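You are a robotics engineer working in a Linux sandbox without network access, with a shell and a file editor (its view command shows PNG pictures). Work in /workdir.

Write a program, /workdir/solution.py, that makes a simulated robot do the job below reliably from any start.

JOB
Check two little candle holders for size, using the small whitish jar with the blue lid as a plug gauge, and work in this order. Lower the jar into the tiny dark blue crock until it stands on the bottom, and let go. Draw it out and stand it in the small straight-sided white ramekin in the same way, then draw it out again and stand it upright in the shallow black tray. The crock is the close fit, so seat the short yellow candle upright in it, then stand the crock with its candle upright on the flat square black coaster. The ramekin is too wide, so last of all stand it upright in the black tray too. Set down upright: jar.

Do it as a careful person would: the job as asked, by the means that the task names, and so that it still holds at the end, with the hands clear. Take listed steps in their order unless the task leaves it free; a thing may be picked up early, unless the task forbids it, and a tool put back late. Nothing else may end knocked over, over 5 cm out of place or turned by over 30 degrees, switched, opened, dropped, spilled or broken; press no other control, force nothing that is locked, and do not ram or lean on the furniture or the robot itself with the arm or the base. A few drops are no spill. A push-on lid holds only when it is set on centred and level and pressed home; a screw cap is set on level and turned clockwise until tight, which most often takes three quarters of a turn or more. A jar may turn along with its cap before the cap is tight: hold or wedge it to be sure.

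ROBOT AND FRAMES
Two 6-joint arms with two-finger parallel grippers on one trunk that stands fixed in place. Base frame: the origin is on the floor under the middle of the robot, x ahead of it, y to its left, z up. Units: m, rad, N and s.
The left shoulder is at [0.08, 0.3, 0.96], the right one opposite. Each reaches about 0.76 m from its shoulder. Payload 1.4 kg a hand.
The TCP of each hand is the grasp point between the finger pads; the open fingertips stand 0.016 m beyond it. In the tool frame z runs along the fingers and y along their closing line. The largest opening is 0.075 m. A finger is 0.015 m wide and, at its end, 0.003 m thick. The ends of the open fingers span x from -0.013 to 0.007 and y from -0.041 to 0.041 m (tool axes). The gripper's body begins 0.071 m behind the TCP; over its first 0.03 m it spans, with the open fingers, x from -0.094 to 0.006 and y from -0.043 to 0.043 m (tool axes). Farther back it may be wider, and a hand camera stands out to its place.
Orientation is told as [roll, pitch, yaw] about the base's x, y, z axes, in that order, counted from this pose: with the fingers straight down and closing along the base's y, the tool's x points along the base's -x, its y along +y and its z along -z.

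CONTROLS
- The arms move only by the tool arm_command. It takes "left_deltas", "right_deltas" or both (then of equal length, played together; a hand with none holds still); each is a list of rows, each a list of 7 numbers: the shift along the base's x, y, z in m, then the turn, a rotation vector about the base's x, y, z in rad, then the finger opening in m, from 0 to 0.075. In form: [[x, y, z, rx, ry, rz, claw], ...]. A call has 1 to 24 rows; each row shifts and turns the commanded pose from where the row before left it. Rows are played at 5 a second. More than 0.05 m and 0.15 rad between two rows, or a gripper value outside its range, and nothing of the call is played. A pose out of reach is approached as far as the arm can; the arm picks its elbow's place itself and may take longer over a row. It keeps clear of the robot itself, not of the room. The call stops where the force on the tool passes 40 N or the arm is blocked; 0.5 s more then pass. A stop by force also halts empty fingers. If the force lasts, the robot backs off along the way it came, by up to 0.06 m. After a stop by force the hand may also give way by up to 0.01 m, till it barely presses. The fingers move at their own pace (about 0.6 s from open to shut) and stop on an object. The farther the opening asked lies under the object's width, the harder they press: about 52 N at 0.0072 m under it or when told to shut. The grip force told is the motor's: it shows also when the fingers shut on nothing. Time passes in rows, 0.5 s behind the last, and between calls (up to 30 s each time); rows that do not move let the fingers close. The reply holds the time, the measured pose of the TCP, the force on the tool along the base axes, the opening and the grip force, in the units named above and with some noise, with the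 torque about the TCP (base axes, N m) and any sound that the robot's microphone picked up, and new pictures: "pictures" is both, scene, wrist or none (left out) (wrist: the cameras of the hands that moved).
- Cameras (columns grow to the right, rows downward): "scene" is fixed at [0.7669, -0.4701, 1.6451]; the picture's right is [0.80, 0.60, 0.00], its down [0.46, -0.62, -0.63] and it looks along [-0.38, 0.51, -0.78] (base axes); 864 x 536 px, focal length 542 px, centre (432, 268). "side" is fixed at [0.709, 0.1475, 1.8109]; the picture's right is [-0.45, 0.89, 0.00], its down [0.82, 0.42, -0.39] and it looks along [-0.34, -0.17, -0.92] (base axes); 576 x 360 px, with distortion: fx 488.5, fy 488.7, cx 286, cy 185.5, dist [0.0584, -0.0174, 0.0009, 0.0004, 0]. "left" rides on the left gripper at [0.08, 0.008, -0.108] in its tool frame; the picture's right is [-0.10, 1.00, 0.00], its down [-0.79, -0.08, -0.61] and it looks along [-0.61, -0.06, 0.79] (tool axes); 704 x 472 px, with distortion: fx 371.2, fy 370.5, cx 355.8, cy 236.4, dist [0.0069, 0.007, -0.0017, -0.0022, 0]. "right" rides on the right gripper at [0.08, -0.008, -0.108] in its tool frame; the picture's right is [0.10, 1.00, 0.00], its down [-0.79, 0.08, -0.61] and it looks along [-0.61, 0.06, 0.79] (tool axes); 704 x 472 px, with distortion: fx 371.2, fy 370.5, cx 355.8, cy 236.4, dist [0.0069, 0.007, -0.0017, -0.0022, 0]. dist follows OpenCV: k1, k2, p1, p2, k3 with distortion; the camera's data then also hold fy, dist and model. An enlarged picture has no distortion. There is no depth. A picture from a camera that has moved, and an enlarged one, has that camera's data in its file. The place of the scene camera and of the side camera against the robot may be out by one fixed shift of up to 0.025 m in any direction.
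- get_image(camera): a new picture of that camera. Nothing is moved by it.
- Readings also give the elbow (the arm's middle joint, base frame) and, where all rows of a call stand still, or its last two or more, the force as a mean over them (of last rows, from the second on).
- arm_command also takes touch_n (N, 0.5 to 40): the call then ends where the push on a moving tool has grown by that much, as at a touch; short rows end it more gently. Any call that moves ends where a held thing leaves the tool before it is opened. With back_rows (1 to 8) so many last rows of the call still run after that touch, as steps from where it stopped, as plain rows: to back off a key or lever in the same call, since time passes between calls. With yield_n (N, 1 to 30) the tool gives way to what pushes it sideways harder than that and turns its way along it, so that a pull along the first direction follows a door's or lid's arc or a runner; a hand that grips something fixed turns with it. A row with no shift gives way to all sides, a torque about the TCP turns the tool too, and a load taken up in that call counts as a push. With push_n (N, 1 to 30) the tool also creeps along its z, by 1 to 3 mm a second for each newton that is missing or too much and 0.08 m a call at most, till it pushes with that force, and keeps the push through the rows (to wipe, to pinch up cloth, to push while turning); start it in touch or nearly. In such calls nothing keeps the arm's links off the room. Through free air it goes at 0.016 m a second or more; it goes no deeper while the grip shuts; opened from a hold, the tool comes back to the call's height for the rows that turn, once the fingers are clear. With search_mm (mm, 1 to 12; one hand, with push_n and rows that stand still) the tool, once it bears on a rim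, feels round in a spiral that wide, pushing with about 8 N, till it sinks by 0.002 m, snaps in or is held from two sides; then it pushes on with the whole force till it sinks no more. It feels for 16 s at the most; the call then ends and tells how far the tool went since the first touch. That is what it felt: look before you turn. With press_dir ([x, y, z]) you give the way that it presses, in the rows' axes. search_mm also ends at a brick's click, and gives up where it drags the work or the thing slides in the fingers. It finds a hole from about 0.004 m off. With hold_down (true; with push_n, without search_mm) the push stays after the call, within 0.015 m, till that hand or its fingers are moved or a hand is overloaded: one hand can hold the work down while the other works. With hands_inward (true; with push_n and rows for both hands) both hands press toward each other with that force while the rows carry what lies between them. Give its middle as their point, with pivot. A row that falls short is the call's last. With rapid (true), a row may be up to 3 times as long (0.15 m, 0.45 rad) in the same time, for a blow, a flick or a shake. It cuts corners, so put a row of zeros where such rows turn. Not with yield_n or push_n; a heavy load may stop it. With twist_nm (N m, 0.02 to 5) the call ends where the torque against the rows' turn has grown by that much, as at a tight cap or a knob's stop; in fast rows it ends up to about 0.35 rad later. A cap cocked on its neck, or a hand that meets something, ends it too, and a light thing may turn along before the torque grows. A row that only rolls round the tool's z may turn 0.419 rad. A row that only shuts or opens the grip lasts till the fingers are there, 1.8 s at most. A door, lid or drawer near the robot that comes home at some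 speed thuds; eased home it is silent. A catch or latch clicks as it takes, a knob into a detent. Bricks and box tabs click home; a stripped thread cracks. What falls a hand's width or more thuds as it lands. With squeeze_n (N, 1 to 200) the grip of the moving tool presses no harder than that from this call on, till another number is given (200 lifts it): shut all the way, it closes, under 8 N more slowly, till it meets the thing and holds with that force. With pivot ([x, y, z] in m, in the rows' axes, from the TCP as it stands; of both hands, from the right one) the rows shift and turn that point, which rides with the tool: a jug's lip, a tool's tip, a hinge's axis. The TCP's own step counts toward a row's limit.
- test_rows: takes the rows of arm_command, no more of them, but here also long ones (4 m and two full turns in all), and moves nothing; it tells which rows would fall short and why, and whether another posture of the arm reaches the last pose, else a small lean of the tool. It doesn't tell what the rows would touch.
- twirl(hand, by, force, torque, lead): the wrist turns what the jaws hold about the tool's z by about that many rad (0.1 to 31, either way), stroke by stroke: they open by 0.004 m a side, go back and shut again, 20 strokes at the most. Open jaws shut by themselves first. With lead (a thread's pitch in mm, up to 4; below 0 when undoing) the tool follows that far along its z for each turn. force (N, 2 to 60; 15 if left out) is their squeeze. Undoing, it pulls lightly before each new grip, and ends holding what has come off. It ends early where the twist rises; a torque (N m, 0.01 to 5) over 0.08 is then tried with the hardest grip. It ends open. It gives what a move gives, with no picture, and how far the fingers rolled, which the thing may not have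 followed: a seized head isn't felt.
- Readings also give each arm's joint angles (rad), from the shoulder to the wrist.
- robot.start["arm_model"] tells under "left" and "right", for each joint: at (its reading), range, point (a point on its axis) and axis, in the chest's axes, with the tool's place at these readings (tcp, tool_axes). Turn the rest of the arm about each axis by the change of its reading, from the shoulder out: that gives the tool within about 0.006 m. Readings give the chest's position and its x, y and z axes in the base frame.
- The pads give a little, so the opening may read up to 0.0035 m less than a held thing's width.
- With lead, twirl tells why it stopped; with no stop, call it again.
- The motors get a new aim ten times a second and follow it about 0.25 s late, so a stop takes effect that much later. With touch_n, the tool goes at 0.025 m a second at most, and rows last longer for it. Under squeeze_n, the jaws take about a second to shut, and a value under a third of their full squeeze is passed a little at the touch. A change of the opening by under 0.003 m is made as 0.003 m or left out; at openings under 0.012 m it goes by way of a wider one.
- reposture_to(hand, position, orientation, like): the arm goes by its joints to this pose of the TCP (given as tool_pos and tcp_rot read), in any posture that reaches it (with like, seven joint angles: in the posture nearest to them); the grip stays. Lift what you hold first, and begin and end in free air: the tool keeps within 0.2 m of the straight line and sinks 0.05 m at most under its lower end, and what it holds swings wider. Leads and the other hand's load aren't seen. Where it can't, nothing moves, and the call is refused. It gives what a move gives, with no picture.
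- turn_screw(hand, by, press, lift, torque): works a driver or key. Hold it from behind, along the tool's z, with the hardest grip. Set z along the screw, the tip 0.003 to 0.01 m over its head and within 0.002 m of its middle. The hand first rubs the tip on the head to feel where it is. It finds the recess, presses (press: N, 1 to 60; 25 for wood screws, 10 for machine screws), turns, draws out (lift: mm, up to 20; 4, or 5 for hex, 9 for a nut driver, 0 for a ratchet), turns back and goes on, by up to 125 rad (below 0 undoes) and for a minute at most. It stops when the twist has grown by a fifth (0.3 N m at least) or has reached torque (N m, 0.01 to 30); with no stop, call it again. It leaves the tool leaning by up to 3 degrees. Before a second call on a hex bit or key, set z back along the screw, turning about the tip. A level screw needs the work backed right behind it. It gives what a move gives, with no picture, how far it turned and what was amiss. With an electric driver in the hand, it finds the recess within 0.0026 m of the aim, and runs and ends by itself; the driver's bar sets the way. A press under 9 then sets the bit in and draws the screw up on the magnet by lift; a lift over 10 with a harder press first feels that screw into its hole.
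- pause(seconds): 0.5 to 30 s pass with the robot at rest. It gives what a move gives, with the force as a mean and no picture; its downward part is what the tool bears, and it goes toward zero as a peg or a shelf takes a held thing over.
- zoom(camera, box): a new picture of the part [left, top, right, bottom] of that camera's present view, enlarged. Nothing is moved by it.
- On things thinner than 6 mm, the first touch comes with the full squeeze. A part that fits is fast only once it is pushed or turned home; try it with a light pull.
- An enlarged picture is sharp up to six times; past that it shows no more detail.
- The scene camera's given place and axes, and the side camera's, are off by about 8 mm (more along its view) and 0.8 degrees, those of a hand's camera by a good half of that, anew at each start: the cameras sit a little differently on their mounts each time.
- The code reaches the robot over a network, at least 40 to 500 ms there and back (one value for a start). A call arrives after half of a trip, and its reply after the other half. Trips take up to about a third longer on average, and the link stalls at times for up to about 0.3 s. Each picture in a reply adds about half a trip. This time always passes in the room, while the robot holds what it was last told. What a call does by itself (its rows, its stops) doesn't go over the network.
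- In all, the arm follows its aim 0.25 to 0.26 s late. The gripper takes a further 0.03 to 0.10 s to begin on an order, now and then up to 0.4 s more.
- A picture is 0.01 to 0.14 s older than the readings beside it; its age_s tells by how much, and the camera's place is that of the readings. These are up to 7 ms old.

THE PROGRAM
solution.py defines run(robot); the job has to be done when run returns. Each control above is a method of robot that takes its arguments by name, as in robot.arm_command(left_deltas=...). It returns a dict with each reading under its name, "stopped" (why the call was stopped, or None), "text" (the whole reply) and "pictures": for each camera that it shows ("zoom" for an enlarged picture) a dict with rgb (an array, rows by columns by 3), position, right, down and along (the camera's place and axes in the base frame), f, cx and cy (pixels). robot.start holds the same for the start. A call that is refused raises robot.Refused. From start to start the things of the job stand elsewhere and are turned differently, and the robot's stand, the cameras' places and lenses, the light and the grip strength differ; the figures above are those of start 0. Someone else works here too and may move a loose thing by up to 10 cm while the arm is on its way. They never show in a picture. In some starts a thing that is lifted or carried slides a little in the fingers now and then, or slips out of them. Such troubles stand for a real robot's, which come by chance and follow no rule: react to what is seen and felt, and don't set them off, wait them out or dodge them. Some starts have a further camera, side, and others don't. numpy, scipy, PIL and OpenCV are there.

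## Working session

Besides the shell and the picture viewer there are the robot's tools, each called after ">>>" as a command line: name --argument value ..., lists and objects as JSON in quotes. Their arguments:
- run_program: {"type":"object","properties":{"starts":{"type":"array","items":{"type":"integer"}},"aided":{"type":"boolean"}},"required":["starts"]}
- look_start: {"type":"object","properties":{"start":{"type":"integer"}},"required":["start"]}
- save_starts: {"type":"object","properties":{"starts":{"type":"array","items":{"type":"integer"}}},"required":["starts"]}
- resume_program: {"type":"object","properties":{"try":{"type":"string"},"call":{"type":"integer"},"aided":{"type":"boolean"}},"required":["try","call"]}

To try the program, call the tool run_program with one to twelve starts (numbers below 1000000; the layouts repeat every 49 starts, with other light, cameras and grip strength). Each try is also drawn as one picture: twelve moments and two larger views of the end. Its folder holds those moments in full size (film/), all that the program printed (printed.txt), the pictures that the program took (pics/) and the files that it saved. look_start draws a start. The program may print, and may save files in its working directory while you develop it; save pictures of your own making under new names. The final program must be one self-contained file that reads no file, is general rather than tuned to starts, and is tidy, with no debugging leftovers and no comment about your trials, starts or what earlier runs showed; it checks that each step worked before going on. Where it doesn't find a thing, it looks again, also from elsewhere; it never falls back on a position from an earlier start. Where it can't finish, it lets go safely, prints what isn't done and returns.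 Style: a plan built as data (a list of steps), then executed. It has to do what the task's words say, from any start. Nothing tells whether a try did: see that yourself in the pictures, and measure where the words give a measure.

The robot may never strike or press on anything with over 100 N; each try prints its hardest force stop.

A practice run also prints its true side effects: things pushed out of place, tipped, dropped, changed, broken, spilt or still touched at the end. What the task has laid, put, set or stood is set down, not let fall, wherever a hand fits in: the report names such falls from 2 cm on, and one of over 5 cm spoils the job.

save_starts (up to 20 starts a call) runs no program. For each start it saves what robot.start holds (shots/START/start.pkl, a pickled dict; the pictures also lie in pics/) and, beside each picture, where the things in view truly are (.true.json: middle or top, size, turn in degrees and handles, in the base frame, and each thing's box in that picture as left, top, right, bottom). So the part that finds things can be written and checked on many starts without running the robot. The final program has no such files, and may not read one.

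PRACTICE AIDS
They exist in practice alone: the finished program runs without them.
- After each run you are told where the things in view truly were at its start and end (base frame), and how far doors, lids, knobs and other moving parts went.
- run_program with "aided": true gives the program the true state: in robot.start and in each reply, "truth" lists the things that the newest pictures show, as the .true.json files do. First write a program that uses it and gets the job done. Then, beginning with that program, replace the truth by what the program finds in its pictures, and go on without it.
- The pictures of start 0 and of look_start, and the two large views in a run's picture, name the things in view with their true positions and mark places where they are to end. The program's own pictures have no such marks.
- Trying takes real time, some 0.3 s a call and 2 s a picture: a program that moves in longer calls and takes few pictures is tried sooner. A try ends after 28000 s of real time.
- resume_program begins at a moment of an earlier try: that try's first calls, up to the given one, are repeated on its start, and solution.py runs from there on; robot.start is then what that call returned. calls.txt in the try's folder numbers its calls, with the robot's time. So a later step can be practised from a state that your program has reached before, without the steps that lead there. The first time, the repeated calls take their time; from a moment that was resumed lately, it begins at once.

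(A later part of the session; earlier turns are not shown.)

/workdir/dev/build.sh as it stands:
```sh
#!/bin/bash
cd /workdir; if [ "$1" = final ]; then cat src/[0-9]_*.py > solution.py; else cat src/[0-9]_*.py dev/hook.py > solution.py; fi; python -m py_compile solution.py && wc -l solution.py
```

>>> run_program --starts '[7,8,9,10,11,12]' --aided true

```text
start 7: the program crashed; ended at 30 s after 10 calls; force stops 0; side effects: none; picture: runs/014_start7/film.png
truly, at the start (base frame, m): miniature jar middle [0.508, -0.015, 0.917], turned 158.0 degrees; blue pot top [0.597, -0.039, 0.886], turned -142.0 degrees; ramekin top [0.61, 0.1, 0.888], turned -108.0 degrees; black drip tray middle [0.54, 0.349, 0.892], turned -9.0 degrees; votive candle middle [0.476, -0.151, 0.905], turned 80.0 degrees; miniature blue crock middle [0.597, -0.039, 0.908], turned -142.0 degrees; slate coaster middle [0.576, -0.344, 0.884], turned -38.0 degrees; ramekin middle [0.61, 0.1, 0.897], turned -108.0 degrees; canning table right drawer middle [0.606, -0.193, 0.743], slid to 0.0 (shut 0.0, open 0.36); canning table middle drawer middle [0.606, 0.4, 0.743], slid to 0.0 (shut 0.0, open 0.36)
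truly, at the end (base frame, m): miniature jar middle [0.508, -0.015, 0.917], turned 158.0 degrees; blue pot top [0.597, -0.039, 0.886], turned -142.0 degrees; ramekin top [0.61, 0.1, 0.888], turned -108.0 degrees; black drip tray middle [0.54, 0.349, 0.892], turned -9.0 degrees; votive candle middle [0.476, -0.151, 0.905], turned 80.0 degrees; miniature blue crock middle [0.597, -0.039, 0.908], turned -142.0 degrees; slate coaster middle [0.576, -0.344, 0.884], turned -38.0 degrees; ramekin middle [0.61, 0.1, 0.897], turned -108.0 degrees; masa dough ball middle [0.762, 0.016, 0.902]; dough plate middle [0.76, 0.015, 0.892], turned -90.0 degrees; canning table right drawer middle [0.606, -0.193, 0.743], slid to 0.0 (shut 0.0, open 0.36); juice glass middle [0.76, -0.3, 0.925], turned -90.0 degrees
truly, parts that move: canning table right drawer slides from 0 (shut) to 360 (open) mm: 0 at the start, 0 to 0 on the way, 0 at the end; canning table middle drawer slides from 0 (shut) to 360 (open) mm: 0 at the start, 0 to 0 on the way, 0 at the end
Traceback (most recent call last):
  File "solution.py", line 1417, in run
    try: _run(_Robot(robot))
         ~~~~^^^^^^^^^^^^^^^
  File "solution.py", line 1337, in run
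    if not worker.achieve(step):
           ~~~~~~~~~~~~~~^^^^^^
  File "solution.py", line 1325, in achieve
    self.carry_out(step, put_aside=attempt % 3 == 0)
    ~~~~~~~~~~~~~~^^^^^^^^^^^^^^^^^^^^^^^^^^^^^^^^^^
  File "solution.py", line 1303, in carry_out
    self.pick_up(hand, move.name, move.grip.seat)
    ~~~~~~~~~~~~^^^^^^^^^^^^^^^^^^^^^^^^^^^^^^^^^
  File "solution.py", line 1207, in pick_up
    self.arrive(hand, short_of_it(0.06, 0.045), name)
    ~~~~~~~~~~~^^^^^^^^^^^^^^^^^^^^^^^^^^^^^^^^^^^^^^
  File "solution.py", line 1196, in arrive
    bench.look(hand, name)
    ~~~~~~~~~~^^^^^^^^^^^^
  File "solution.py", line 1369, in new
    c=before(s,*a,**k) if before else None
      ~~~~~~^^^^^^^^^^
  File "solution.py", line 1381, in _look0
    def _look0(b,hand,name,**k): return _state(b),_state(hand),hand.pose,dict(hand.load),time.process_time()
                                                  ~~~~~~^^^^^^
  File "solution.py", line 1377, in _state
    def _state(o): return pickle.dumps({k:v for k,v in o.__dict__.items() if k not in('robot','hands')})
                          ~~~~~~~~~~~~^^^^^^^^^^^^^^^^^^^^^^^^^^^^^^^^^^^^^^^^^^^^^^^^^^^^^^^^^^^^^^^^^^
_pickle.PicklingError: Can't pickle <class '<run_path>.View'>: import of module '<run_path>' failed

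start 8: the program crashed; ended at 33 s after 10 calls; force stops 0; side effects: none; picture: runs/014_start8/film.png
truly, at the start (base frame, m): miniature jar middle [0.501, 0.039, 0.917], turned 24.0 degrees; blue pot top [0.702, -0.154, 0.886], turned -85.0 degrees; ramekin top [0.642, 0.108, 0.888], turned 63.0 degrees; black drip tray middle [0.56, 0.295, 0.892], turned -41.0 degrees; votive candle middle [0.585, -0.044, 0.905], turned -97.0 degrees; miniature blue crock middle [0.702, -0.154, 0.908], turned -85.0 degrees; slate coaster middle [0.665, -0.301, 0.884], turned -33.0 degrees; ramekin middle [0.642, 0.108, 0.897], turned 63.0 degrees; canning table middle drawer middle [0.656, 0.45, 0.743], slid to 0.0 (shut 0.0, open 0.36); canning table right drawer middle [0.656, -0.143, 0.743], slid to 0.0 (shut 0.0, open 0.36); juice glass middle [0.81, -0.25, 0.925], turned -90.0 degrees; half-frozen pork cube middle [0.787, 0.503, 0.898], turned 150.0 degrees; half-frozen pork cube middle [0.81, 0.464, 0.898], turned -90.0 degrees
truly, at the end (base frame, m): miniature jar middle [0.501, 0.039, 0.917], turned 24.0 degrees; blue pot top [0.702, -0.154, 0.886], turned -85.0 degrees; ramekin top [0.642, 0.108, 0.888], turned 63.0 degrees; black drip tray middle [0.56, 0.295, 0.892], turned -41.0 degrees; votive candle middle [0.585, -0.044, 0.905], turned -97.0 degrees; miniature blue crock middle [0.702, -0.154, 0.908], turned -85.0 degrees; slate coaster middle [0.665, -0.301, 0.884], turned -33.0 degrees; ramekin middle [0.642, 0.108, 0.897], turned 63.0 degrees; canning table right drawer middle [0.656, -0.143, 0.743], slid to 0.0 (shut 0.0, open 0.36); masa dough ball middle [0.812, 0.066, 0.902]; dough plate middle [0.81, 0.065, 0.892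], turned -90.0 degrees; juice glass middle [0.81, -0.25, 0.925], turned -90.0 degrees
truly, parts that move: canning table middle drawer slides from 0 (shut) to 360 (open) mm: 0 at the start, 0 to 0 on the way, 0 at the end; canning table right drawer slides from 0 (shut) to 360 (open) mm: 0 at the start, 0 to 0 on the way, 0 at the end
Traceback (most recent call last):
  File "solution.py", line 1417, in run
    try: _run(_Robot(robot))
         ~~~~^^^^^^^^^^^^^^^
  File "solution.py", line 1337, in run
    if not worker.achieve(step):
           ~~~~~~~~~~~~~~^^^^^^
  File "solution.py", line 1325, in achieve
    self.carry_out(step, put_aside=attempt % 3 == 0)
    ~~~~~~~~~~~~~~^^^^^^^^^^^^^^^^^^^^^^^^^^^^^^^^^^
  File "solution.py", line 1303, in carry_out
    self.pick_up(hand, move.name, move.grip.seat)
    ~~~~~~~~~~~~^^^^^^^^^^^^^^^^^^^^^^^^^^^^^^^^^
  File "solution.py", line 1207, in pick_up
    self.arrive(hand, short_of_it(0.06, 0.045), name)
    ~~~~~~~~~~~^^^^^^^^^^^^^^^^^^^^^^^^^^^^^^^^^^^^^^
  File "solution.py", line 1196, in arrive
    bench.look(hand, name)
    ~~~~~~~~~~^^^^^^^^^^^^
  File "solution.py", line 1369, in new
    c=before(s,*a,**k) if before else None
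      ~~~~~~^^^^^^^^^^
  File "solution.py", line 1381, in _look0
    def _look0(b,hand,name,**k): return _state(b),_state(hand),hand.pose,dict(hand.load),time.process_time()
                                                  ~~~~~~^^^^^^
  File "solution.py", line 1377, in _state
    def _state(o): return pickle.dumps({k:v for k,v in o.__dict__.items() if k not in('robot','hands')})
                          ~~~~~~~~~~~~^^^^^^^^^^^^^^^^^^^^^^^^^^^^^^^^^^^^^^^^^^^^^^^^^^^^^^^^^^^^^^^^^^
_pickle.PicklingError: Can't pickle <class '<run_path>.View'>: import of module '<run_path>' failed

start 9: the program crashed; ended at 34 s after 10 calls; force stops 0; side effects: none; picture: runs/014_start9/film.png
truly, at the start (base frame, m): miniature jar middle [0.383, 0.156, 0.917], turned 64.0 degrees; blue pot top [0.528, -0.039, 0.886], turned 75.0 degrees; ramekin top [0.528, 0.108, 0.888], turned 169.0 degrees; black drip tray middle [0.493, 0.335, 0.892], turned -70.0 degrees; votive candle middle [0.451, -0.003, 0.905], turned 53.0 degrees; miniature blue crock middle [0.528, -0.039, 0.908], turned 75.0 degrees; slate coaster middle [0.434, -0.234, 0.884], turned -90.0 degrees; ramekin middle [0.528, 0.108, 0.897], turned 169.0 degrees; canning table right drawer middle [0.556, -0.143, 0.743], slid to 0.0 (shut 0.0, open 0.36); canning table middle drawer middle [0.556, 0.45, 0.743], slid to 0.0 (shut 0.0, open 0.36); juice glass middle [0.71, -0.25, 0.925], turned -90.0 degrees; half-frozen pork cube middle [0.687, 0.503, 0.898], turned 150.0 degrees; half-frozen pork cube middle [0.71, 0.464, 0.898], turned -90.0 degrees; pork dish middle [0.71, 0.49, 0.895], turned -90.0 degrees
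truly, at the end (base frame, m): miniature jar middle [0.383, 0.156, 0.917], turned 64.0 degrees; blue pot top [0.528, -0.039, 0.886], turned 75.0 degrees; ramekin top [0.528, 0.108, 0.888], turned 169.0 degrees; black drip tray middle [0.493, 0.335, 0.892], turned -70.0 degrees; votive candle middle [0.451, -0.003, 0.905], turned 53.0 degrees; miniature blue crock middle [0.528, -0.039, 0.908], turned 75.0 degrees; slate coaster middle [0.434, -0.234, 0.884], turned -90.0 degrees; ramekin middle [0.528, 0.108, 0.897], turned 169.0 degrees; masa dough ball middle [0.712, 0.066, 0.902]; dough plate middle [0.71, 0.065, 0.892], turned -90.0 degrees; canning table right drawer middle [0.556, -0.143, 0.743], slid to 0.0 (shut 0.0, open 0.36)
truly, parts that move: canning table right drawer slides from 0 (shut) to 360 (open) mm: 0 at the start, 0 to 0 on the way, 0 at the end; canning table middle drawer slides from 0 (shut) to 360 (open) mm: 0 at the start, 0 to 0 on the way, 0 at the end
Traceback (most recent call last):
  File "solution.py", line 1417, in run
    try: _run(_Robot(robot))
         ~~~~^^^^^^^^^^^^^^^
  File "solution.py", line 1337, in run
    if not worker.achieve(step):
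           ~~~~~~~~~~~~~~^^^^^^
  File "solution.py", line 1325, in achieve
    self.carry_out(step, put_aside=attempt % 3 == 0)
    ~~~~~~~~~~~~~~^^^^^^^^^^^^^^^^^^^^^^^^^^^^^^^^^^
  File "solution.py", line 1303, in carry_out
    self.pick_up(hand, move.name, move.grip.seat)
    ~~~~~~~~~~~~^^^^^^^^^^^^^^^^^^^^^^^^^^^^^^^^^
  File "solution.py", line 1207, in pick_up
    self.arrive(hand, short_of_it(0.06, 0.045), name)
    ~~~~~~~~~~~^^^^^^^^^^^^^^^^^^^^^^^^^^^^^^^^^^^^^^
  File "solution.py", line 1196, in arrive
    bench.look(hand, name)
    ~~~~~~~~~~^^^^^^^^^^^^
  File "solution.py", line 1369, in new
    c=before(s,*a,**k) if before else None
      ~~~~~~^^^^^^^^^^
  File "solution.py", line 1381, in _look0
    def _look0(b,hand,name,**k): return _state(b),_state(hand),hand.pose,dict(hand.load),time.process_time()
                                                  ~~~~~~^^^^^^
  File "solution.py", line 1377, in _state
    def _state(o): return pickle.dumps({k:v for k,v in o.__dict__.items() if k not in('robot','hands')})
                          ~~~~~~~~~~~~^^^^^^^^^^^^^^^^^^^^^^^^^^^^^^^^^^^^^^^^^^^^^^^^^^^^^^^^^^^^^^^^^^
_pickle.PicklingError: Can't pickle <class '<run_path>.View'>: import of module '<run_path>' failed

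start 10: the program crashed; ended at 35 s after 10 calls; force stops 0; side effects: none; picture: runs/014_start10/film.png
truly, at the start (base frame, m): miniature jar middle [0.421, -0.041, 0.917], turned -169.0 degrees; blue pot top [0.611, -0.065, 0.886], turned 81.0 degrees; ramekin top [0.619, 0.089, 0.888], turned 117.0 degrees; black drip tray middle [0.489, 0.303, 0.892], turned -147.0 degrees; votive candle middle [0.528, 0.069, 0.905], turned -37.0 degrees; miniature blue crock middle [0.611, -0.065, 0.908], turned 81.0 degrees; slate coaster middle [0.48, -0.279, 0.884], turned 139.0 degrees; ramekin middle [0.619, 0.089, 0.897], turned 117.0 degrees; canning table middle drawer middle [0.606, 0.45, 0.743], slid to 0.0 (shut 0.0, open 0.36); canning table right drawer middle [0.606, -0.143, 0.743], slid to 0.0 (shut 0.0, open 0.36)
truly, at the end (base frame, m): miniature jar middle [0.421, -0.041, 0.917], turned -169.0 degrees; blue pot top [0.611, -0.065, 0.886], turned 81.0 degrees; ramekin top [0.619, 0.089, 0.888], turned 117.0 degrees; black drip tray middle [0.489, 0.303, 0.892], turned -147.0 degrees; votive candle middle [0.528, 0.069, 0.905], turned -37.0 degrees; miniature blue crock middle [0.611, -0.065, 0.908], turned 81.0 degrees; slate coaster middle [0.48, -0.279, 0.884], turned 139.0 degrees; ramekin middle [0.619, 0.089, 0.897], turned 117.0 degrees; canning table right drawer middle [0.606, -0.143, 0.743], slid to 0.0 (shut 0.0, open 0.36); masa dough ball middle [0.762, 0.066, 0.902]; dough plate middle [0.76, 0.065, 0.892], turned -90.0 degrees; juice glass middle [0.76, -0.25, 0.925], turned -90.0 degrees
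truly, parts that move: canning table middle drawer slides from 0 (shut) to 360 (open) mm: 0 at the start, 0 to 0 on the way, 0 at the end; canning table right drawer slides from 0 (shut) to 360 (open) mm: 0 at the start, 0 to 0 on the way, 0 at the end
Traceback (most recent call last):
  File "solution.py", line 1417, in run
    try: _run(_Robot(robot))
         ~~~~^^^^^^^^^^^^^^^
  File "solution.py", line 1337, in run
    if not worker.achieve(step):
           ~~~~~~~~~~~~~~^^^^^^
  File "solution.py", line 1325, in achieve
    self.carry_out(step, put_aside=attempt % 3 == 0)
    ~~~~~~~~~~~~~~^^^^^^^^^^^^^^^^^^^^^^^^^^^^^^^^^^
  File "solution.py", line 1303, in carry_out
    self.pick_up(hand, move.name, move.grip.seat)
    ~~~~~~~~~~~~^^^^^^^^^^^^^^^^^^^^^^^^^^^^^^^^^
  File "solution.py", line 1207, in pick_up
    self.arrive(hand, short_of_it(0.06, 0.045), name)
    ~~~~~~~~~~~^^^^^^^^^^^^^^^^^^^^^^^^^^^^^^^^^^^^^^
  File "solution.py", line 1196, in arrive
    bench.look(hand, name)
    ~~~~~~~~~~^^^^^^^^^^^^
  File "solution.py", line 1369, in new
    c=before(s,*a,**k) if before else None
      ~~~~~~^^^^^^^^^^
  File "solution.py", line 1381, in _look0
    def _look0(b,hand,name,**k): return _state(b),_state(hand),hand.pose,dict(hand.load),time.process_time()
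                                                  ~~~~~~^^^^^^
  File "solution.py", line 1377, in _state
    def _state(o): return pickle.dumps({k:v for k,v in o.__dict__.items() if k not in('robot','hands')})
                          ~~~~~~~~~~~~^^^^^^^^^^^^^^^^^^^^^^^^^^^^^^^^^^^^^^^^^^^^^^^^^^^^^^^^^^^^^^^^^^
_pickle.PicklingError: Can't pickle <class '<run_path>.View'>: import of module '<run_path>' failed

start 11: the program crashed; ended at 34 s after 10 calls; force stops 0; side effects: none; picture: runs/014_start11/film.png
truly, at the start (base frame, m): miniature jar middle [0.545, -0.08, 0.917], turned 47.0 degrees; blue pot top [0.644, -0.126, 0.886], turned 25.0 degrees; ramekin top [0.581, 0.039, 0.888], turned -161.0 degrees; black drip tray middle [0.563, 0.339, 0.892], turned -97.0 degrees; votive candle middle [0.435, -0.059, 0.905], turned -82.0 degrees; miniature blue crock middle [0.644, -0.126, 0.908], turned 25.0 degrees; slate coaster middle [0.535, -0.277, 0.884], turned 59.0 degrees; ramekin middle [0.581, 0.039, 0.897], turned -161.0 degrees; canning table middle drawer middle [0.606, 0.4, 0.743], slid to 0.0 (shut 0.0, open 0.36); canning table right drawer middle [0.606, -0.193, 0.743], slid to 0.0 (shut 0.0, open 0.36)
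truly, at the end (base frame, m): miniature jar middle [0.545, -0.08, 0.917], turned 47.0 degrees; blue pot top [0.644, -0.126, 0.886], turned 25.0 degrees; ramekin top [0.581, 0.039, 0.888], turned -161.0 degrees; black drip tray middle [0.563, 0.339, 0.892], turned -97.0 degrees; votive candle middle [0.435, -0.059, 0.905], turned -82.0 degrees; miniature blue crock middle [0.644, -0.126, 0.908], turned 25.0 degrees; slate coaster middle [0.535, -0.277, 0.884], turned 59.0 degrees; ramekin middle [0.581, 0.039, 0.897], turned -161.0 degrees; canning table right drawer middle [0.606, -0.193, 0.743], slid to 0.0 (shut 0.0, open 0.36); masa dough ball middle [0.762, 0.016, 0.902]; dough plate middle [0.76, 0.015, 0.892], turned -90.0 degrees; juice glass middle [0.76, -0.3, 0.925], turned -90.0 degrees; citrus press middle [0.88, -0.16, 0.984], turned -90.0 degrees
truly, parts that move: canning table middle drawer slides from 0 (shut) to 360 (open) mm: 0 at the start, 0 to 0 on the way, 0 at the end; canning table right drawer slides from 0 (shut) to 360 (open) mm: 0 at the start, 0 to 0 on the way, 0 at the end
Traceback (most recent call last):
  File "solution.py", line 1417, in run
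    try: _run(_Robot(robot))
         ~~~~^^^^^^^^^^^^^^^
  File "solution.py", line 1337, in run
    if not worker.achieve(step):
           ~~~~~~~~~~~~~~^^^^^^
  File "solution.py", line 1325, in achieve
    self.carry_out(step, put_aside=attempt % 3 == 0)
    ~~~~~~~~~~~~~~^^^^^^^^^^^^^^^^^^^^^^^^^^^^^^^^^^
  File "solution.py", line 1303, in carry_out
    self.pick_up(hand, move.name, move.grip.seat)
    ~~~~~~~~~~~~^^^^^^^^^^^^^^^^^^^^^^^^^^^^^^^^^
  File "solution.py", line 1207, in pick_up
    self.arrive(hand, short_of_it(0.06, 0.045), name)
    ~~~~~~~~~~~^^^^^^^^^^^^^^^^^^^^^^^^^^^^^^^^^^^^^^
  File "solution.py", line 1196, in arrive
    bench.look(hand, name)
    ~~~~~~~~~~^^^^^^^^^^^^
  File "solution.py", line 1369, in new
    c=before(s,*a,**k) if before else None
      ~~~~~~^^^^^^^^^^
  File "solution.py", line 1381, in _look0
    def _look0(b,hand,name,**k): return _state(b),_state(hand),hand.pose,dict(hand.load),time.process_time()
                                                  ~~~~~~^^^^^^
  File "solution.py", line 1377, in _state
    def _state(o): return pickle.dumps({k:v for k,v in o.__dict__.items() if k not in('robot','hands')})
                          ~~~~~~~~~~~~^^^^^^^^^^^^^^^^^^^^^^^^^^^^^^^^^^^^^^^^^^^^^^^^^^^^^^^^^^^^^^^^^^
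_pickle.PicklingError: Can't pickle <class '<run_path>.View'>: import of module '<run_path>' failed

start 12: the program crashed; ended at 51 s after 16 calls; force stops 0; side effects: none; picture: runs/014_start12/film.png
truly, at the start (base frame, m): miniature jar middle [0.499, -0.049, 0.917], turned -50.0 degrees; ramekin top [0.596, 0.031, 0.888], turned -25.0 degrees; black drip tray middle [0.511, 0.364, 0.892], turned -169.0 degrees; votive candle middle [0.537, -0.213, 0.905], turned 91.0 degrees; miniature blue crock middle [0.681, -0.127, 0.908], turned 116.0 degrees; slate coaster middle [0.649, -0.261, 0.884], turned 69.0 degrees; ramekin middle [0.596, 0.031, 0.897], turned -25.0 degrees; canning table middle drawer middle [0.606, 0.4, 0.743], slid to 0.0 (shut 0.0, open 0.36); canning table right drawer middle [0.606, -0.193, 0.743], slid to 0.0 (shut 0.0, open 0.36)
truly, at the end (base frame, m): miniature jar middle [0.528, -0.114, 0.917], turned -48.0 degrees; blue pot top [0.681, -0.127, 0.886], turned 116.0 degrees; ramekin top [0.596, 0.031, 0.888], turned -25.0 degrees; black drip tray middle [0.511, 0.364, 0.892], turned -169.0 degrees; votive candle middle [0.537, -0.213, 0.905], turned 91.0 degrees; miniature blue crock middle [0.681, -0.127, 0.908], turned 116.0 degrees; slate coaster middle [0.649, -0.261, 0.884], turned 69.0 degrees; ramekin middle [0.596, 0.031, 0.897], turned -25.0 degrees; canning table right drawer middle [0.606, -0.193, 0.743], slid to 0.0 (shut 0.0, open 0.36); juice glass middle [0.76, -0.3, 0.925], turned -90.0 degrees; masa dough ball middle [0.762, 0.016, 0.902]; dough plate middle [0.76, 0.015, 0.892], turned -90.0 degrees
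truly, parts that move: canning table middle drawer slides from 0 (shut) to 360 (open) mm: 0 at the start, 0 to 0 on the way, 0 at the end; canning table right drawer slides from 0 (shut) to 360 (open) mm: 0 at the start, 0 to 0 on the way, 0 at the end
jar to crock: the jar has been moved
Traceback (most recent call last):
  File "solution.py", line 1417, in run
    try: _run(_Robot(robot))
         ~~~~^^^^^^^^^^^^^^^
  File "solution.py", line 1337, in run
    if not worker.achieve(step):
           ~~~~~~~~~~~~~~^^^^^^
  File "solution.py", line 1325, in achieve
    self.carry_out(step, put_aside=attempt % 3 == 0)
    ~~~~~~~~~~~~~~^^^^^^^^^^^^^^^^^^^^^^^^^^^^^^^^^^
  File "solution.py", line 1303, in carry_out
    self.pick_up(hand, move.name, move.grip.seat)
    ~~~~~~~~~~~~^^^^^^^^^^^^^^^^^^^^^^^^^^^^^^^^^
  File "solution.py", line 1207, in pick_up
    self.arrive(hand, short_of_it(0.06, 0.045), name)
    ~~~~~~~~~~~^^^^^^^^^^^^^^^^^^^^^^^^^^^^^^^^^^^^^^
  File "solution.py", line 1196, in arrive
    bench.look(hand, name)
    ~~~~~~~~~~^^^^^^^^^^^^
  File "solution.py", line 1369, in new
    c=before(s,*a,**k) if before else None
      ~~~~~~^^^^^^^^^^
  File "solution.py", line 1381, in _look0
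    def _look0(b,hand,name,**k): return _state(b),_state(hand),hand.pose,dict(hand.load),time.process_time()
                                                  ~~~~~~^^^^^^
  File "solution.py", line 1377, in _state
    def _state(o): return pickle.dumps({k:v for k,v in o.__dict__.items() if k not in('robot','hands')})
                          ~~~~~~~~~~~~^^^^^^^^^^^^^^^^^^^^^^^^^^^^^^^^^^^^^^^^^^^^^^^^^^^^^^^^^^^^^^^^^^
_pickle.PicklingError: Can't pickle <class '<run_path>.View'>: import of module '<run_path>' failed
```

```bash
cd /workdir && sed -i "s/if k not in('robot','hands')})/if k not in('robot','hands','last_view')})/" dev/hook.py && dev/build.sh && rm -rf runs/014_*
```

```text
1418 solution.py
```

>>> run_program --starts '[7]' --aided true

```text
start 7: the program ran to its end; ended at 341 s after 268 calls; force stops 0; side effects: none; picture: runs/015_start7/film.png
truly, at the start (base frame, m): miniature jar middle [0.508, -0.015, 0.917], turned 158.0 degrees; blue pot top [0.597, -0.039, 0.886], turned -142.0 degrees; ramekin top [0.61, 0.1, 0.888], turned -108.0 degrees; black drip tray middle [0.54, 0.349, 0.892], turned -9.0 degrees; votive candle middle [0.476, -0.151, 0.905], turned 80.0 degrees; miniature blue crock middle [0.597, -0.039, 0.908], turned -142.0 degrees; slate coaster middle [0.576, -0.344, 0.884], turned -38.0 degrees; ramekin middle [0.61, 0.1, 0.897], turned -108.0 degrees; canning table right drawer middle [0.606, -0.193, 0.743], slid to 0.0 (shut 0.0, open 0.36); canning table middle drawer middle [0.606, 0.4, 0.743], slid to 0.0 (shut 0.0, open 0.36)
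truly, at the end (base frame, m): miniature jar middle [0.591, 0.351, 0.921], turned -177.0 degrees; blue pot top [0.582, -0.343, 0.894], turned -167.0 degrees; ramekin top [0.498, 0.358, 0.892], turned -74.0 degrees; black drip tray middle [0.54, 0.349, 0.892], turned -9.0 degrees; votive candle middle [0.58, -0.342, 0.919], turned 63.0 degrees; miniature blue crock middle [0.582, -0.343, 0.916], turned -167.0 degrees; slate coaster middle [0.576, -0.344, 0.884], turned -38.0 degrees; ramekin middle [0.498, 0.358, 0.901], turned -74.0 degrees
truly, parts that move: canning table right drawer slides from 0 (shut) to 360 (open) mm: 0 at the start, 0 to 0 on the way, 0 at the end; canning table middle drawer slides from 0 (shut) to 360 (open) mm: 0 at the start, 0 to 0 on the way, 0 at the end; citrus press lever turns from 0 (shut) to 85 (open) degrees: 0 at the start, 0 to 0 on the way, 0 at the end; tortilla press lever turns from 0 (shut) to 100 (open) degrees: -0 at the start, -0 to -0 on the way, -0 at the end
```

>>> run_program --starts '[8,9,10,11,12,13,14,15]' --aided true

```text
start 8: the program ran to its end; ended at 404 s after 270 calls; force stops 0; side effects: none; picture: runs/016_start8/film.png
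truly, at the start (base frame, m): miniature jar middle [0.501, 0.039, 0.917], turned 24.0 degrees; blue pot top [0.702, -0.154, 0.886], turned -85.0 degrees; ramekin top [0.642, 0.108, 0.888], turned 63.0 degrees; black drip tray middle [0.56, 0.295, 0.892], turned -41.0 degrees; votive candle middle [0.585, -0.044, 0.905], turned -97.0 degrees; miniature blue crock middle [0.702, -0.154, 0.908], turned -85.0 degrees; slate coaster middle [0.665, -0.301, 0.884], turned -33.0 degrees; ramekin middle [0.642, 0.108, 0.897], turned 63.0 degrees; canning table middle drawer middle [0.656, 0.45, 0.743], slid to 0.0 (shut 0.0, open 0.36); canning table right drawer middle [0.656, -0.143, 0.743], slid to 0.0 (shut 0.0, open 0.36); juice glass middle [0.81, -0.25, 0.925], turned -90.0 degrees; half-frozen pork cube middle [0.787, 0.503, 0.898], turned 150.0 degrees; half-frozen pork cube middle [0.81, 0.464, 0.898], turned -90.0 degrees
truly, at the end (base frame, m): miniature jar middle [0.612, 0.24, 0.921], turned 37.0 degrees; blue pot top [0.669, -0.301, 0.894], turned -96.0 degrees; ramekin top [0.521, 0.317, 0.892], turned 89.0 degrees; black drip tray middle [0.56, 0.295, 0.892], turned -41.0 degrees; votive candle middle [0.668, -0.301, 0.919], turned -127.0 degrees; miniature blue crock middle [0.669, -0.301, 0.916], turned -96.0 degrees; slate coaster middle [0.665, -0.301, 0.884], turned -33.0 degrees; ramekin middle [0.521, 0.317, 0.901], turned 89.0 degrees
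truly, parts that move: canning table middle drawer slides from 0 (shut) to 360 (open) mm: 0 at the start, 0 to 0 on the way, 0 at the end; canning table right drawer slides from 0 (shut) to 360 (open) mm: 0 at the start, 0 to 0 on the way, 0 at the end; citrus press lever turns from 0 (shut) to 85 (open) degrees: 0 at the start, 0 to 0 on the way, 0 at the end
jar to ramekin: the ramekin has been moved

start 9: the program ran to its end; ended at 388 s after 273 calls; force stops 0; side effects: none; picture: runs/016_start9/film.png
truly, at the start (base frame, m): miniature jar middle [0.383, 0.156, 0.917], turned 64.0 degrees; blue pot top [0.528, -0.039, 0.886], turned 75.0 degrees; ramekin top [0.528, 0.108, 0.888], turned 169.0 degrees; black drip tray middle [0.493, 0.335, 0.892], turned -70.0 degrees; votive candle middle [0.451, -0.003, 0.905], turned 53.0 degrees; miniature blue crock middle [0.528, -0.039, 0.908], turned 75.0 degrees; slate coaster middle [0.434, -0.234, 0.884], turned -90.0 degrees; ramekin middle [0.528, 0.108, 0.897], turned 169.0 degrees; canning table right drawer middle [0.556, -0.143, 0.743], slid to 0.0 (shut 0.0, open 0.36); canning table middle drawer middle [0.556, 0.45, 0.743], slid to 0.0 (shut 0.0, open 0.36); juice glass middle [0.71, -0.25, 0.925], turned -90.0 degrees; half-frozen pork cube middle [0.687, 0.503, 0.898], turned 150.0 degrees; half-frozen pork cube middle [0.71, 0.464, 0.898], turned -90.0 degrees; pork dish middle [0.71, 0.49, 0.895], turned -90.0 degrees
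truly, at the end (base frame, m): miniature jar middle [0.532, 0.296, 0.921], turned 75.0 degrees; blue pot top [0.439, -0.232, 0.894], turned 57.0 degrees; ramekin top [0.491, 0.382, 0.892], turned -161.0 degrees; black drip tray middle [0.493, 0.335, 0.892], turned -70.0 degrees; votive candle middle [0.439, -0.232, 0.919], turned 23.0 degrees; miniature blue crock middle [0.439, -0.232, 0.916], turned 57.0 degrees; slate coaster middle [0.434, -0.234, 0.884], turned -90.0 degrees; ramekin middle [0.491, 0.382, 0.901], turned -161.0 degrees
truly, parts that move: canning table right drawer slides from 0 (shut) to 360 (open) mm: 0 at the start, 0 to 0 on the way, 0 at the end; canning table middle drawer slides from 0 (shut) to 360 (open) mm: 0 at the start, 0 to 0 on the way, 0 at the end; citrus press lever turns from 0 (shut) to 85 (open) degrees: 0 at the start, 0 to 0 on the way, 0 at the end

start 10: the program ran to its end; ended at 432 s after 294 calls; force stops 0; side effects: none; picture: runs/016_start10/film.png
truly, at the start (base frame, m): miniature jar middle [0.421, -0.041, 0.917], turned -169.0 degrees; blue pot top [0.611, -0.065, 0.886], turned 81.0 degrees; ramekin top [0.619, 0.089, 0.888], turned 117.0 degrees; black drip tray middle [0.489, 0.303, 0.892], turned -147.0 degrees; votive candle middle [0.528, 0.069, 0.905], turned -37.0 degrees; miniature blue crock middle [0.611, -0.065, 0.908], turned 81.0 degrees; slate coaster middle [0.48, -0.279, 0.884], turned 139.0 degrees; ramekin middle [0.619, 0.089, 0.897], turned 117.0 degrees; canning table middle drawer middle [0.606, 0.45, 0.743], slid to 0.0 (shut 0.0, open 0.36); canning table right drawer middle [0.606, -0.143, 0.743], slid to 0.0 (shut 0.0, open 0.36)
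truly, at the end (base frame, m): miniature jar middle [0.538, 0.317, 0.921], turned -150.0 degrees; blue pot top [0.489, -0.278, 0.894], turned 61.0 degrees; ramekin top [0.46, 0.277, 0.892], turned 137.0 degrees; black drip tray middle [0.489, 0.303, 0.892], turned -147.0 degrees; votive candle middle [0.489, -0.279, 0.919], turned -78.0 degrees; miniature blue crock middle [0.489, -0.278, 0.916], turned 61.0 degrees; slate coaster middle [0.48, -0.279, 0.884], turned 139.0 degrees; ramekin middle [0.46, 0.277, 0.901], turned 137.0 degrees
truly, parts that move: canning table middle drawer slides from 0 (shut) to 360 (open) mm: 0 at the start, 0 to 0 on the way, 0 at the end; canning table right drawer slides from 0 (shut) to 360 (open) mm: 0 at the start, 0 to 0 on the way, 0 at the end; citrus press lever turns from 0 (shut) to 85 (open) degrees: 0 at the start, 0 to 0 on the way, 0 at the end; tortilla press lever turns from 0 (shut) to 100 (open) degrees: -0 at the start, -0 to -0 on the way, -0 at the end

start 11: the program ran to its end; ended at 396 s after 282 calls; force stops 0; side effects: none; picture: runs/016_start11/film.png
truly, at the start (base frame, m): miniature jar middle [0.545, -0.08, 0.917], turned 47.0 degrees; blue pot top [0.644, -0.126, 0.886], turned 25.0 degrees; ramekin top [0.581, 0.039, 0.888], turned -161.0 degrees; black drip tray middle [0.563, 0.339, 0.892], turned -97.0 degrees; votive candle middle [0.435, -0.059, 0.905], turned -82.0 degrees; miniature blue crock middle [0.644, -0.126, 0.908], turned 25.0 degrees; slate coaster middle [0.535, -0.277, 0.884], turned 59.0 degrees; ramekin middle [0.581, 0.039, 0.897], turned -161.0 degrees; canning table middle drawer middle [0.606, 0.4, 0.743], slid to 0.0 (shut 0.0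, open 0.36); canning table right drawer middle [0.606, -0.193, 0.743], slid to 0.0 (shut 0.0, open 0.36)
truly, at the end (base frame, m): miniature jar middle [0.569, 0.387, 0.921], turned 118.0 degrees; blue pot top [0.542, -0.277, 0.894], turned 13.0 degrees; ramekin top [0.549, 0.299, 0.892], turned -130.0 degrees; black drip tray middle [0.563, 0.339, 0.892], turned -97.0 degrees; votive candle middle [0.542, -0.276, 0.919], turned -112.0 degrees; miniature blue crock middle [0.542, -0.277, 0.916], turned 13.0 degrees; slate coaster middle [0.535, -0.277, 0.884], turned 59.0 degrees; ramekin middle [0.549, 0.299, 0.901], turned -130.0 degrees
truly, parts that move: canning table middle drawer slides from 0 (shut) to 360 (open) mm: 0 at the start, 0 to 0 on the way, 0 at the end; canning table right drawer slides from 0 (shut) to 360 (open) mm: 0 at the start, 0 to 0 on the way, 0 at the end; citrus press lever turns from 0 (shut) to 85 (open) degrees: 0 at the start, 0 to 0 on the way, 0 at the end

start 12: the program ran to its end; ended at 410 s after 277 calls; force stops 0; side effects: none; picture: runs/016_start12/film.png
truly, at the start (base frame, m): miniature jar middle [0.499, -0.049, 0.917], turned -50.0 degrees; ramekin top [0.596, 0.031, 0.888], turned -25.0 degrees; black drip tray middle [0.511, 0.364, 0.892], turned -169.0 degrees; votive candle middle [0.537, -0.213, 0.905], turned 91.0 degrees; miniature blue crock middle [0.681, -0.127, 0.908], turned 116.0 degrees; slate coaster middle [0.649, -0.261, 0.884], turned 69.0 degrees; ramekin middle [0.596, 0.031, 0.897], turned -25.0 degrees; canning table middle drawer middle [0.606, 0.4, 0.743], slid to 0.0 (shut 0.0, open 0.36); canning table right drawer middle [0.606, -0.193, 0.743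], slid to 0.0 (shut 0.0, open 0.36)
truly, at the end (base frame, m): miniature jar middle [0.583, 0.368, 0.921], turned -14.0 degrees; blue pot top [0.652, -0.261, 0.894], turned 94.0 degrees; ramekin top [0.481, 0.357, 0.892], turned 16.0 degrees; black drip tray middle [0.511, 0.364, 0.892], turned -169.0 degrees; votive candle middle [0.652, -0.26, 0.919], turned 90.0 degrees; miniature blue crock middle [0.652, -0.261, 0.916], turned 94.0 degrees; slate coaster middle [0.649, -0.261, 0.884], turned 69.0 degrees; ramekin middle [0.481, 0.357, 0.901], turned 16.0 degrees
truly, parts that move: canning table middle drawer slides from 0 (shut) to 360 (open) mm: 0 at the start, 0 to 0 on the way, 0 at the end; canning table right drawer slides from 0 (shut) to 360 (open) mm: 0 at the start, 0 to 0 on the way, 0 at the end; citrus press lever turns from 0 (shut) to 85 (open) degrees: 0 at the start, 0 to 0 on the way, 0 at the end
candle to crock: the candle has slipped out of the fingers

start 13: the program ran to its end; ended at 408 s after 265 calls; force stops 0; side effects: none; picture: runs/016_start13/film.png
truly, at the start (base frame, m): miniature jar middle [0.532, 0.08, 0.917], turned -146.0 degrees; blue pot top [0.618, 0.061, 0.886], turned 178.0 degrees; ramekin top [0.625, 0.158, 0.888], turned -83.0 degrees; black drip tray middle [0.611, 0.418, 0.892], turned -87.0 degrees; votive candle middle [0.567, -0.023, 0.905], turned -47.0 degrees; miniature blue crock middle [0.618, 0.061, 0.908], turned 178.0 degrees; slate coaster middle [0.704, -0.094, 0.884], turned -23.0 degrees; ramekin middle [0.625, 0.158, 0.897], turned -83.0 degrees; canning table middle drawer middle [0.656, 0.5, 0.743], slid to 0.0 (shut 0.0, open 0.36); canning table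 right drawer middle [0.656, -0.093, 0.743], slid to 0.0 (shut 0.0, open 0.36); juice glass middle [0.81, -0.2, 0.925], turned -90.0 degrees
truly, at the end (base frame, m): miniature jar middle [0.608, 0.483, 0.921], turned -106.0 degrees; blue pot top [0.71, -0.093, 0.894], turned 172.0 degrees; ramekin top [0.604, 0.373, 0.892], turned -62.0 degrees; black drip tray middle [0.611, 0.418, 0.892], turned -87.0 degrees; votive candle middle [0.711, -0.094, 0.919], turned -48.0 degrees; miniature blue crock middle [0.71, -0.093, 0.916], turned 172.0 degrees; slate coaster middle [0.704, -0.094, 0.884], turned -23.0 degrees; ramekin middle [0.604, 0.373, 0.901], turned -62.0 degrees
truly, parts that move: canning table middle drawer slides from 0 (shut) to 360 (open) mm: 0 at the start, 0 to 0 on the way, 0 at the end; canning table right drawer slides from 0 (shut) to 360 (open) mm: 0 at the start, 0 to 0 on the way, 0 at the end; citrus press lever turns from 0 (shut) to 85 (open) degrees: 0 at the start, 0 to 0 on the way, 0 at the end
jar to tray: the tray has been moved

start 14: the program ran to its end; ended at 374 s after 275 calls; force stops 0; side effects: none; picture: runs/016_start14/film.png
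truly, at the start (base frame, m): miniature jar middle [0.486, 0.002, 0.917], turned -94.0 degrees; blue pot top [0.646, -0.087, 0.886], turned -49.0 degrees; ramekin top [0.582, 0.104, 0.888], turned 176.0 degrees; black drip tray middle [0.553, 0.308, 0.892], turned 77.0 degrees; votive candle middle [0.616, 0.024, 0.905], turned 112.0 degrees; miniature blue crock middle [0.646, -0.087, 0.908], turned -49.0 degrees; slate coaster middle [0.577, -0.242, 0.884], turned 65.0 degrees; ramekin middle [0.582, 0.104, 0.897], turned 176.0 degrees; canning table middle drawer middle [0.656, 0.45, 0.743], slid to 0.0 (shut 0.0, open 0.36); canning table right drawer middle [0.656, -0.143, 0.743], slid to 0.0 (shut 0.0, open 0.36); juice glass middle [0.81, -0.25, 0.925], turned -90.0 degrees; half-frozen pork cube middle [0.787, 0.503, 0.898], turned 150.0 degrees; half-frozen pork cube middle [0.81, 0.464, 0.898], turned -90.0 degrees
truly, at the end (base frame, m): miniature jar middle [0.554, 0.243, 0.921], turned -86.0 degrees; blue pot top [0.583, -0.24, 0.894], turned -58.0 degrees; ramekin top [0.578, 0.351, 0.892], turned -162.0 degrees; black drip tray middle [0.553, 0.308, 0.892], turned 76.0 degrees; votive candle middle [0.584, -0.241, 0.919], turned 92.0 degrees; miniature blue crock middle [0.583, -0.24, 0.916], turned -58.0 degrees; slate coaster middle [0.577, -0.242, 0.884], turned 65.0 degrees; ramekin middle [0.578, 0.351, 0.901], turned -162.0 degrees
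truly, parts that move: canning table middle drawer slides from 0 (shut) to 360 (open) mm: 0 at the start, 0 to 0 on the way, 0 at the end; canning table right drawer slides from 0 (shut) to 360 (open) mm: 0 at the start, 0 to 0 on the way, 0 at the end; citrus press lever turns from 0 (shut) to 85 (open) degrees: 0 at the start, 0 to 0 on the way, 0 at the end
jar to crock: the jar has been moved

start 15: the program ran to its end; ended at 347 s after 253 calls; force stops 0; side effects: none; picture: runs/016_start15/film.png
truly, at the start (base frame, m): miniature jar middle [0.427, 0.183, 0.917], turned -75.0 degrees; ramekin top [0.498, 0.07, 0.888], turned 36.0 degrees; black drip tray middle [0.477, 0.352, 0.892], turned 108.0 degrees; votive candle middle [0.498, -0.148, 0.905], turned -137.0 degrees; miniature blue crock middle [0.584, -0.081, 0.908], turned -4.0 degrees; slate coaster middle [0.519, -0.256, 0.884], turned 39.0 degrees; ramekin middle [0.498, 0.07, 0.897], turned 36.0 degrees; canning table middle drawer middle [0.606, 0.45, 0.743], slid to 0.0 (shut 0.0, open 0.36); canning table right drawer middle [0.606, -0.143, 0.743], slid to 0.0 (shut 0.0, open 0.36)
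truly, at the end (base frame, m): miniature jar middle [0.51, 0.315, 0.921], turned -55.0 degrees; blue pot top [0.526, -0.256, 0.894], turned -30.0 degrees; ramekin top [0.454, 0.392, 0.892], turned 76.0 degrees; black drip tray middle [0.477, 0.352, 0.892], turned 108.0 degrees; votive candle middle [0.526, -0.257, 0.919], turned -159.0 degrees; miniature blue crock middle [0.526, -0.256, 0.916], turned -30.0 degrees; slate coaster middle [0.519, -0.256, 0.884], turned 39.0 degrees; ramekin middle [0.454, 0.392, 0.901], turned 76.0 degrees
truly, parts that move: canning table middle drawer slides from 0 (shut) to 360 (open) mm: 0 at the start, 0 to 0 on the way, 0 at the end; canning table right drawer slides from 0 (shut) to 360 (open) mm: 0 at the start, 0 to 0 on the way, 0 at the end; citrus press lever turns from 0 (shut) to 85 (open) degrees: 0 at the start, 0 to 0 on the way, 0 at the end
```

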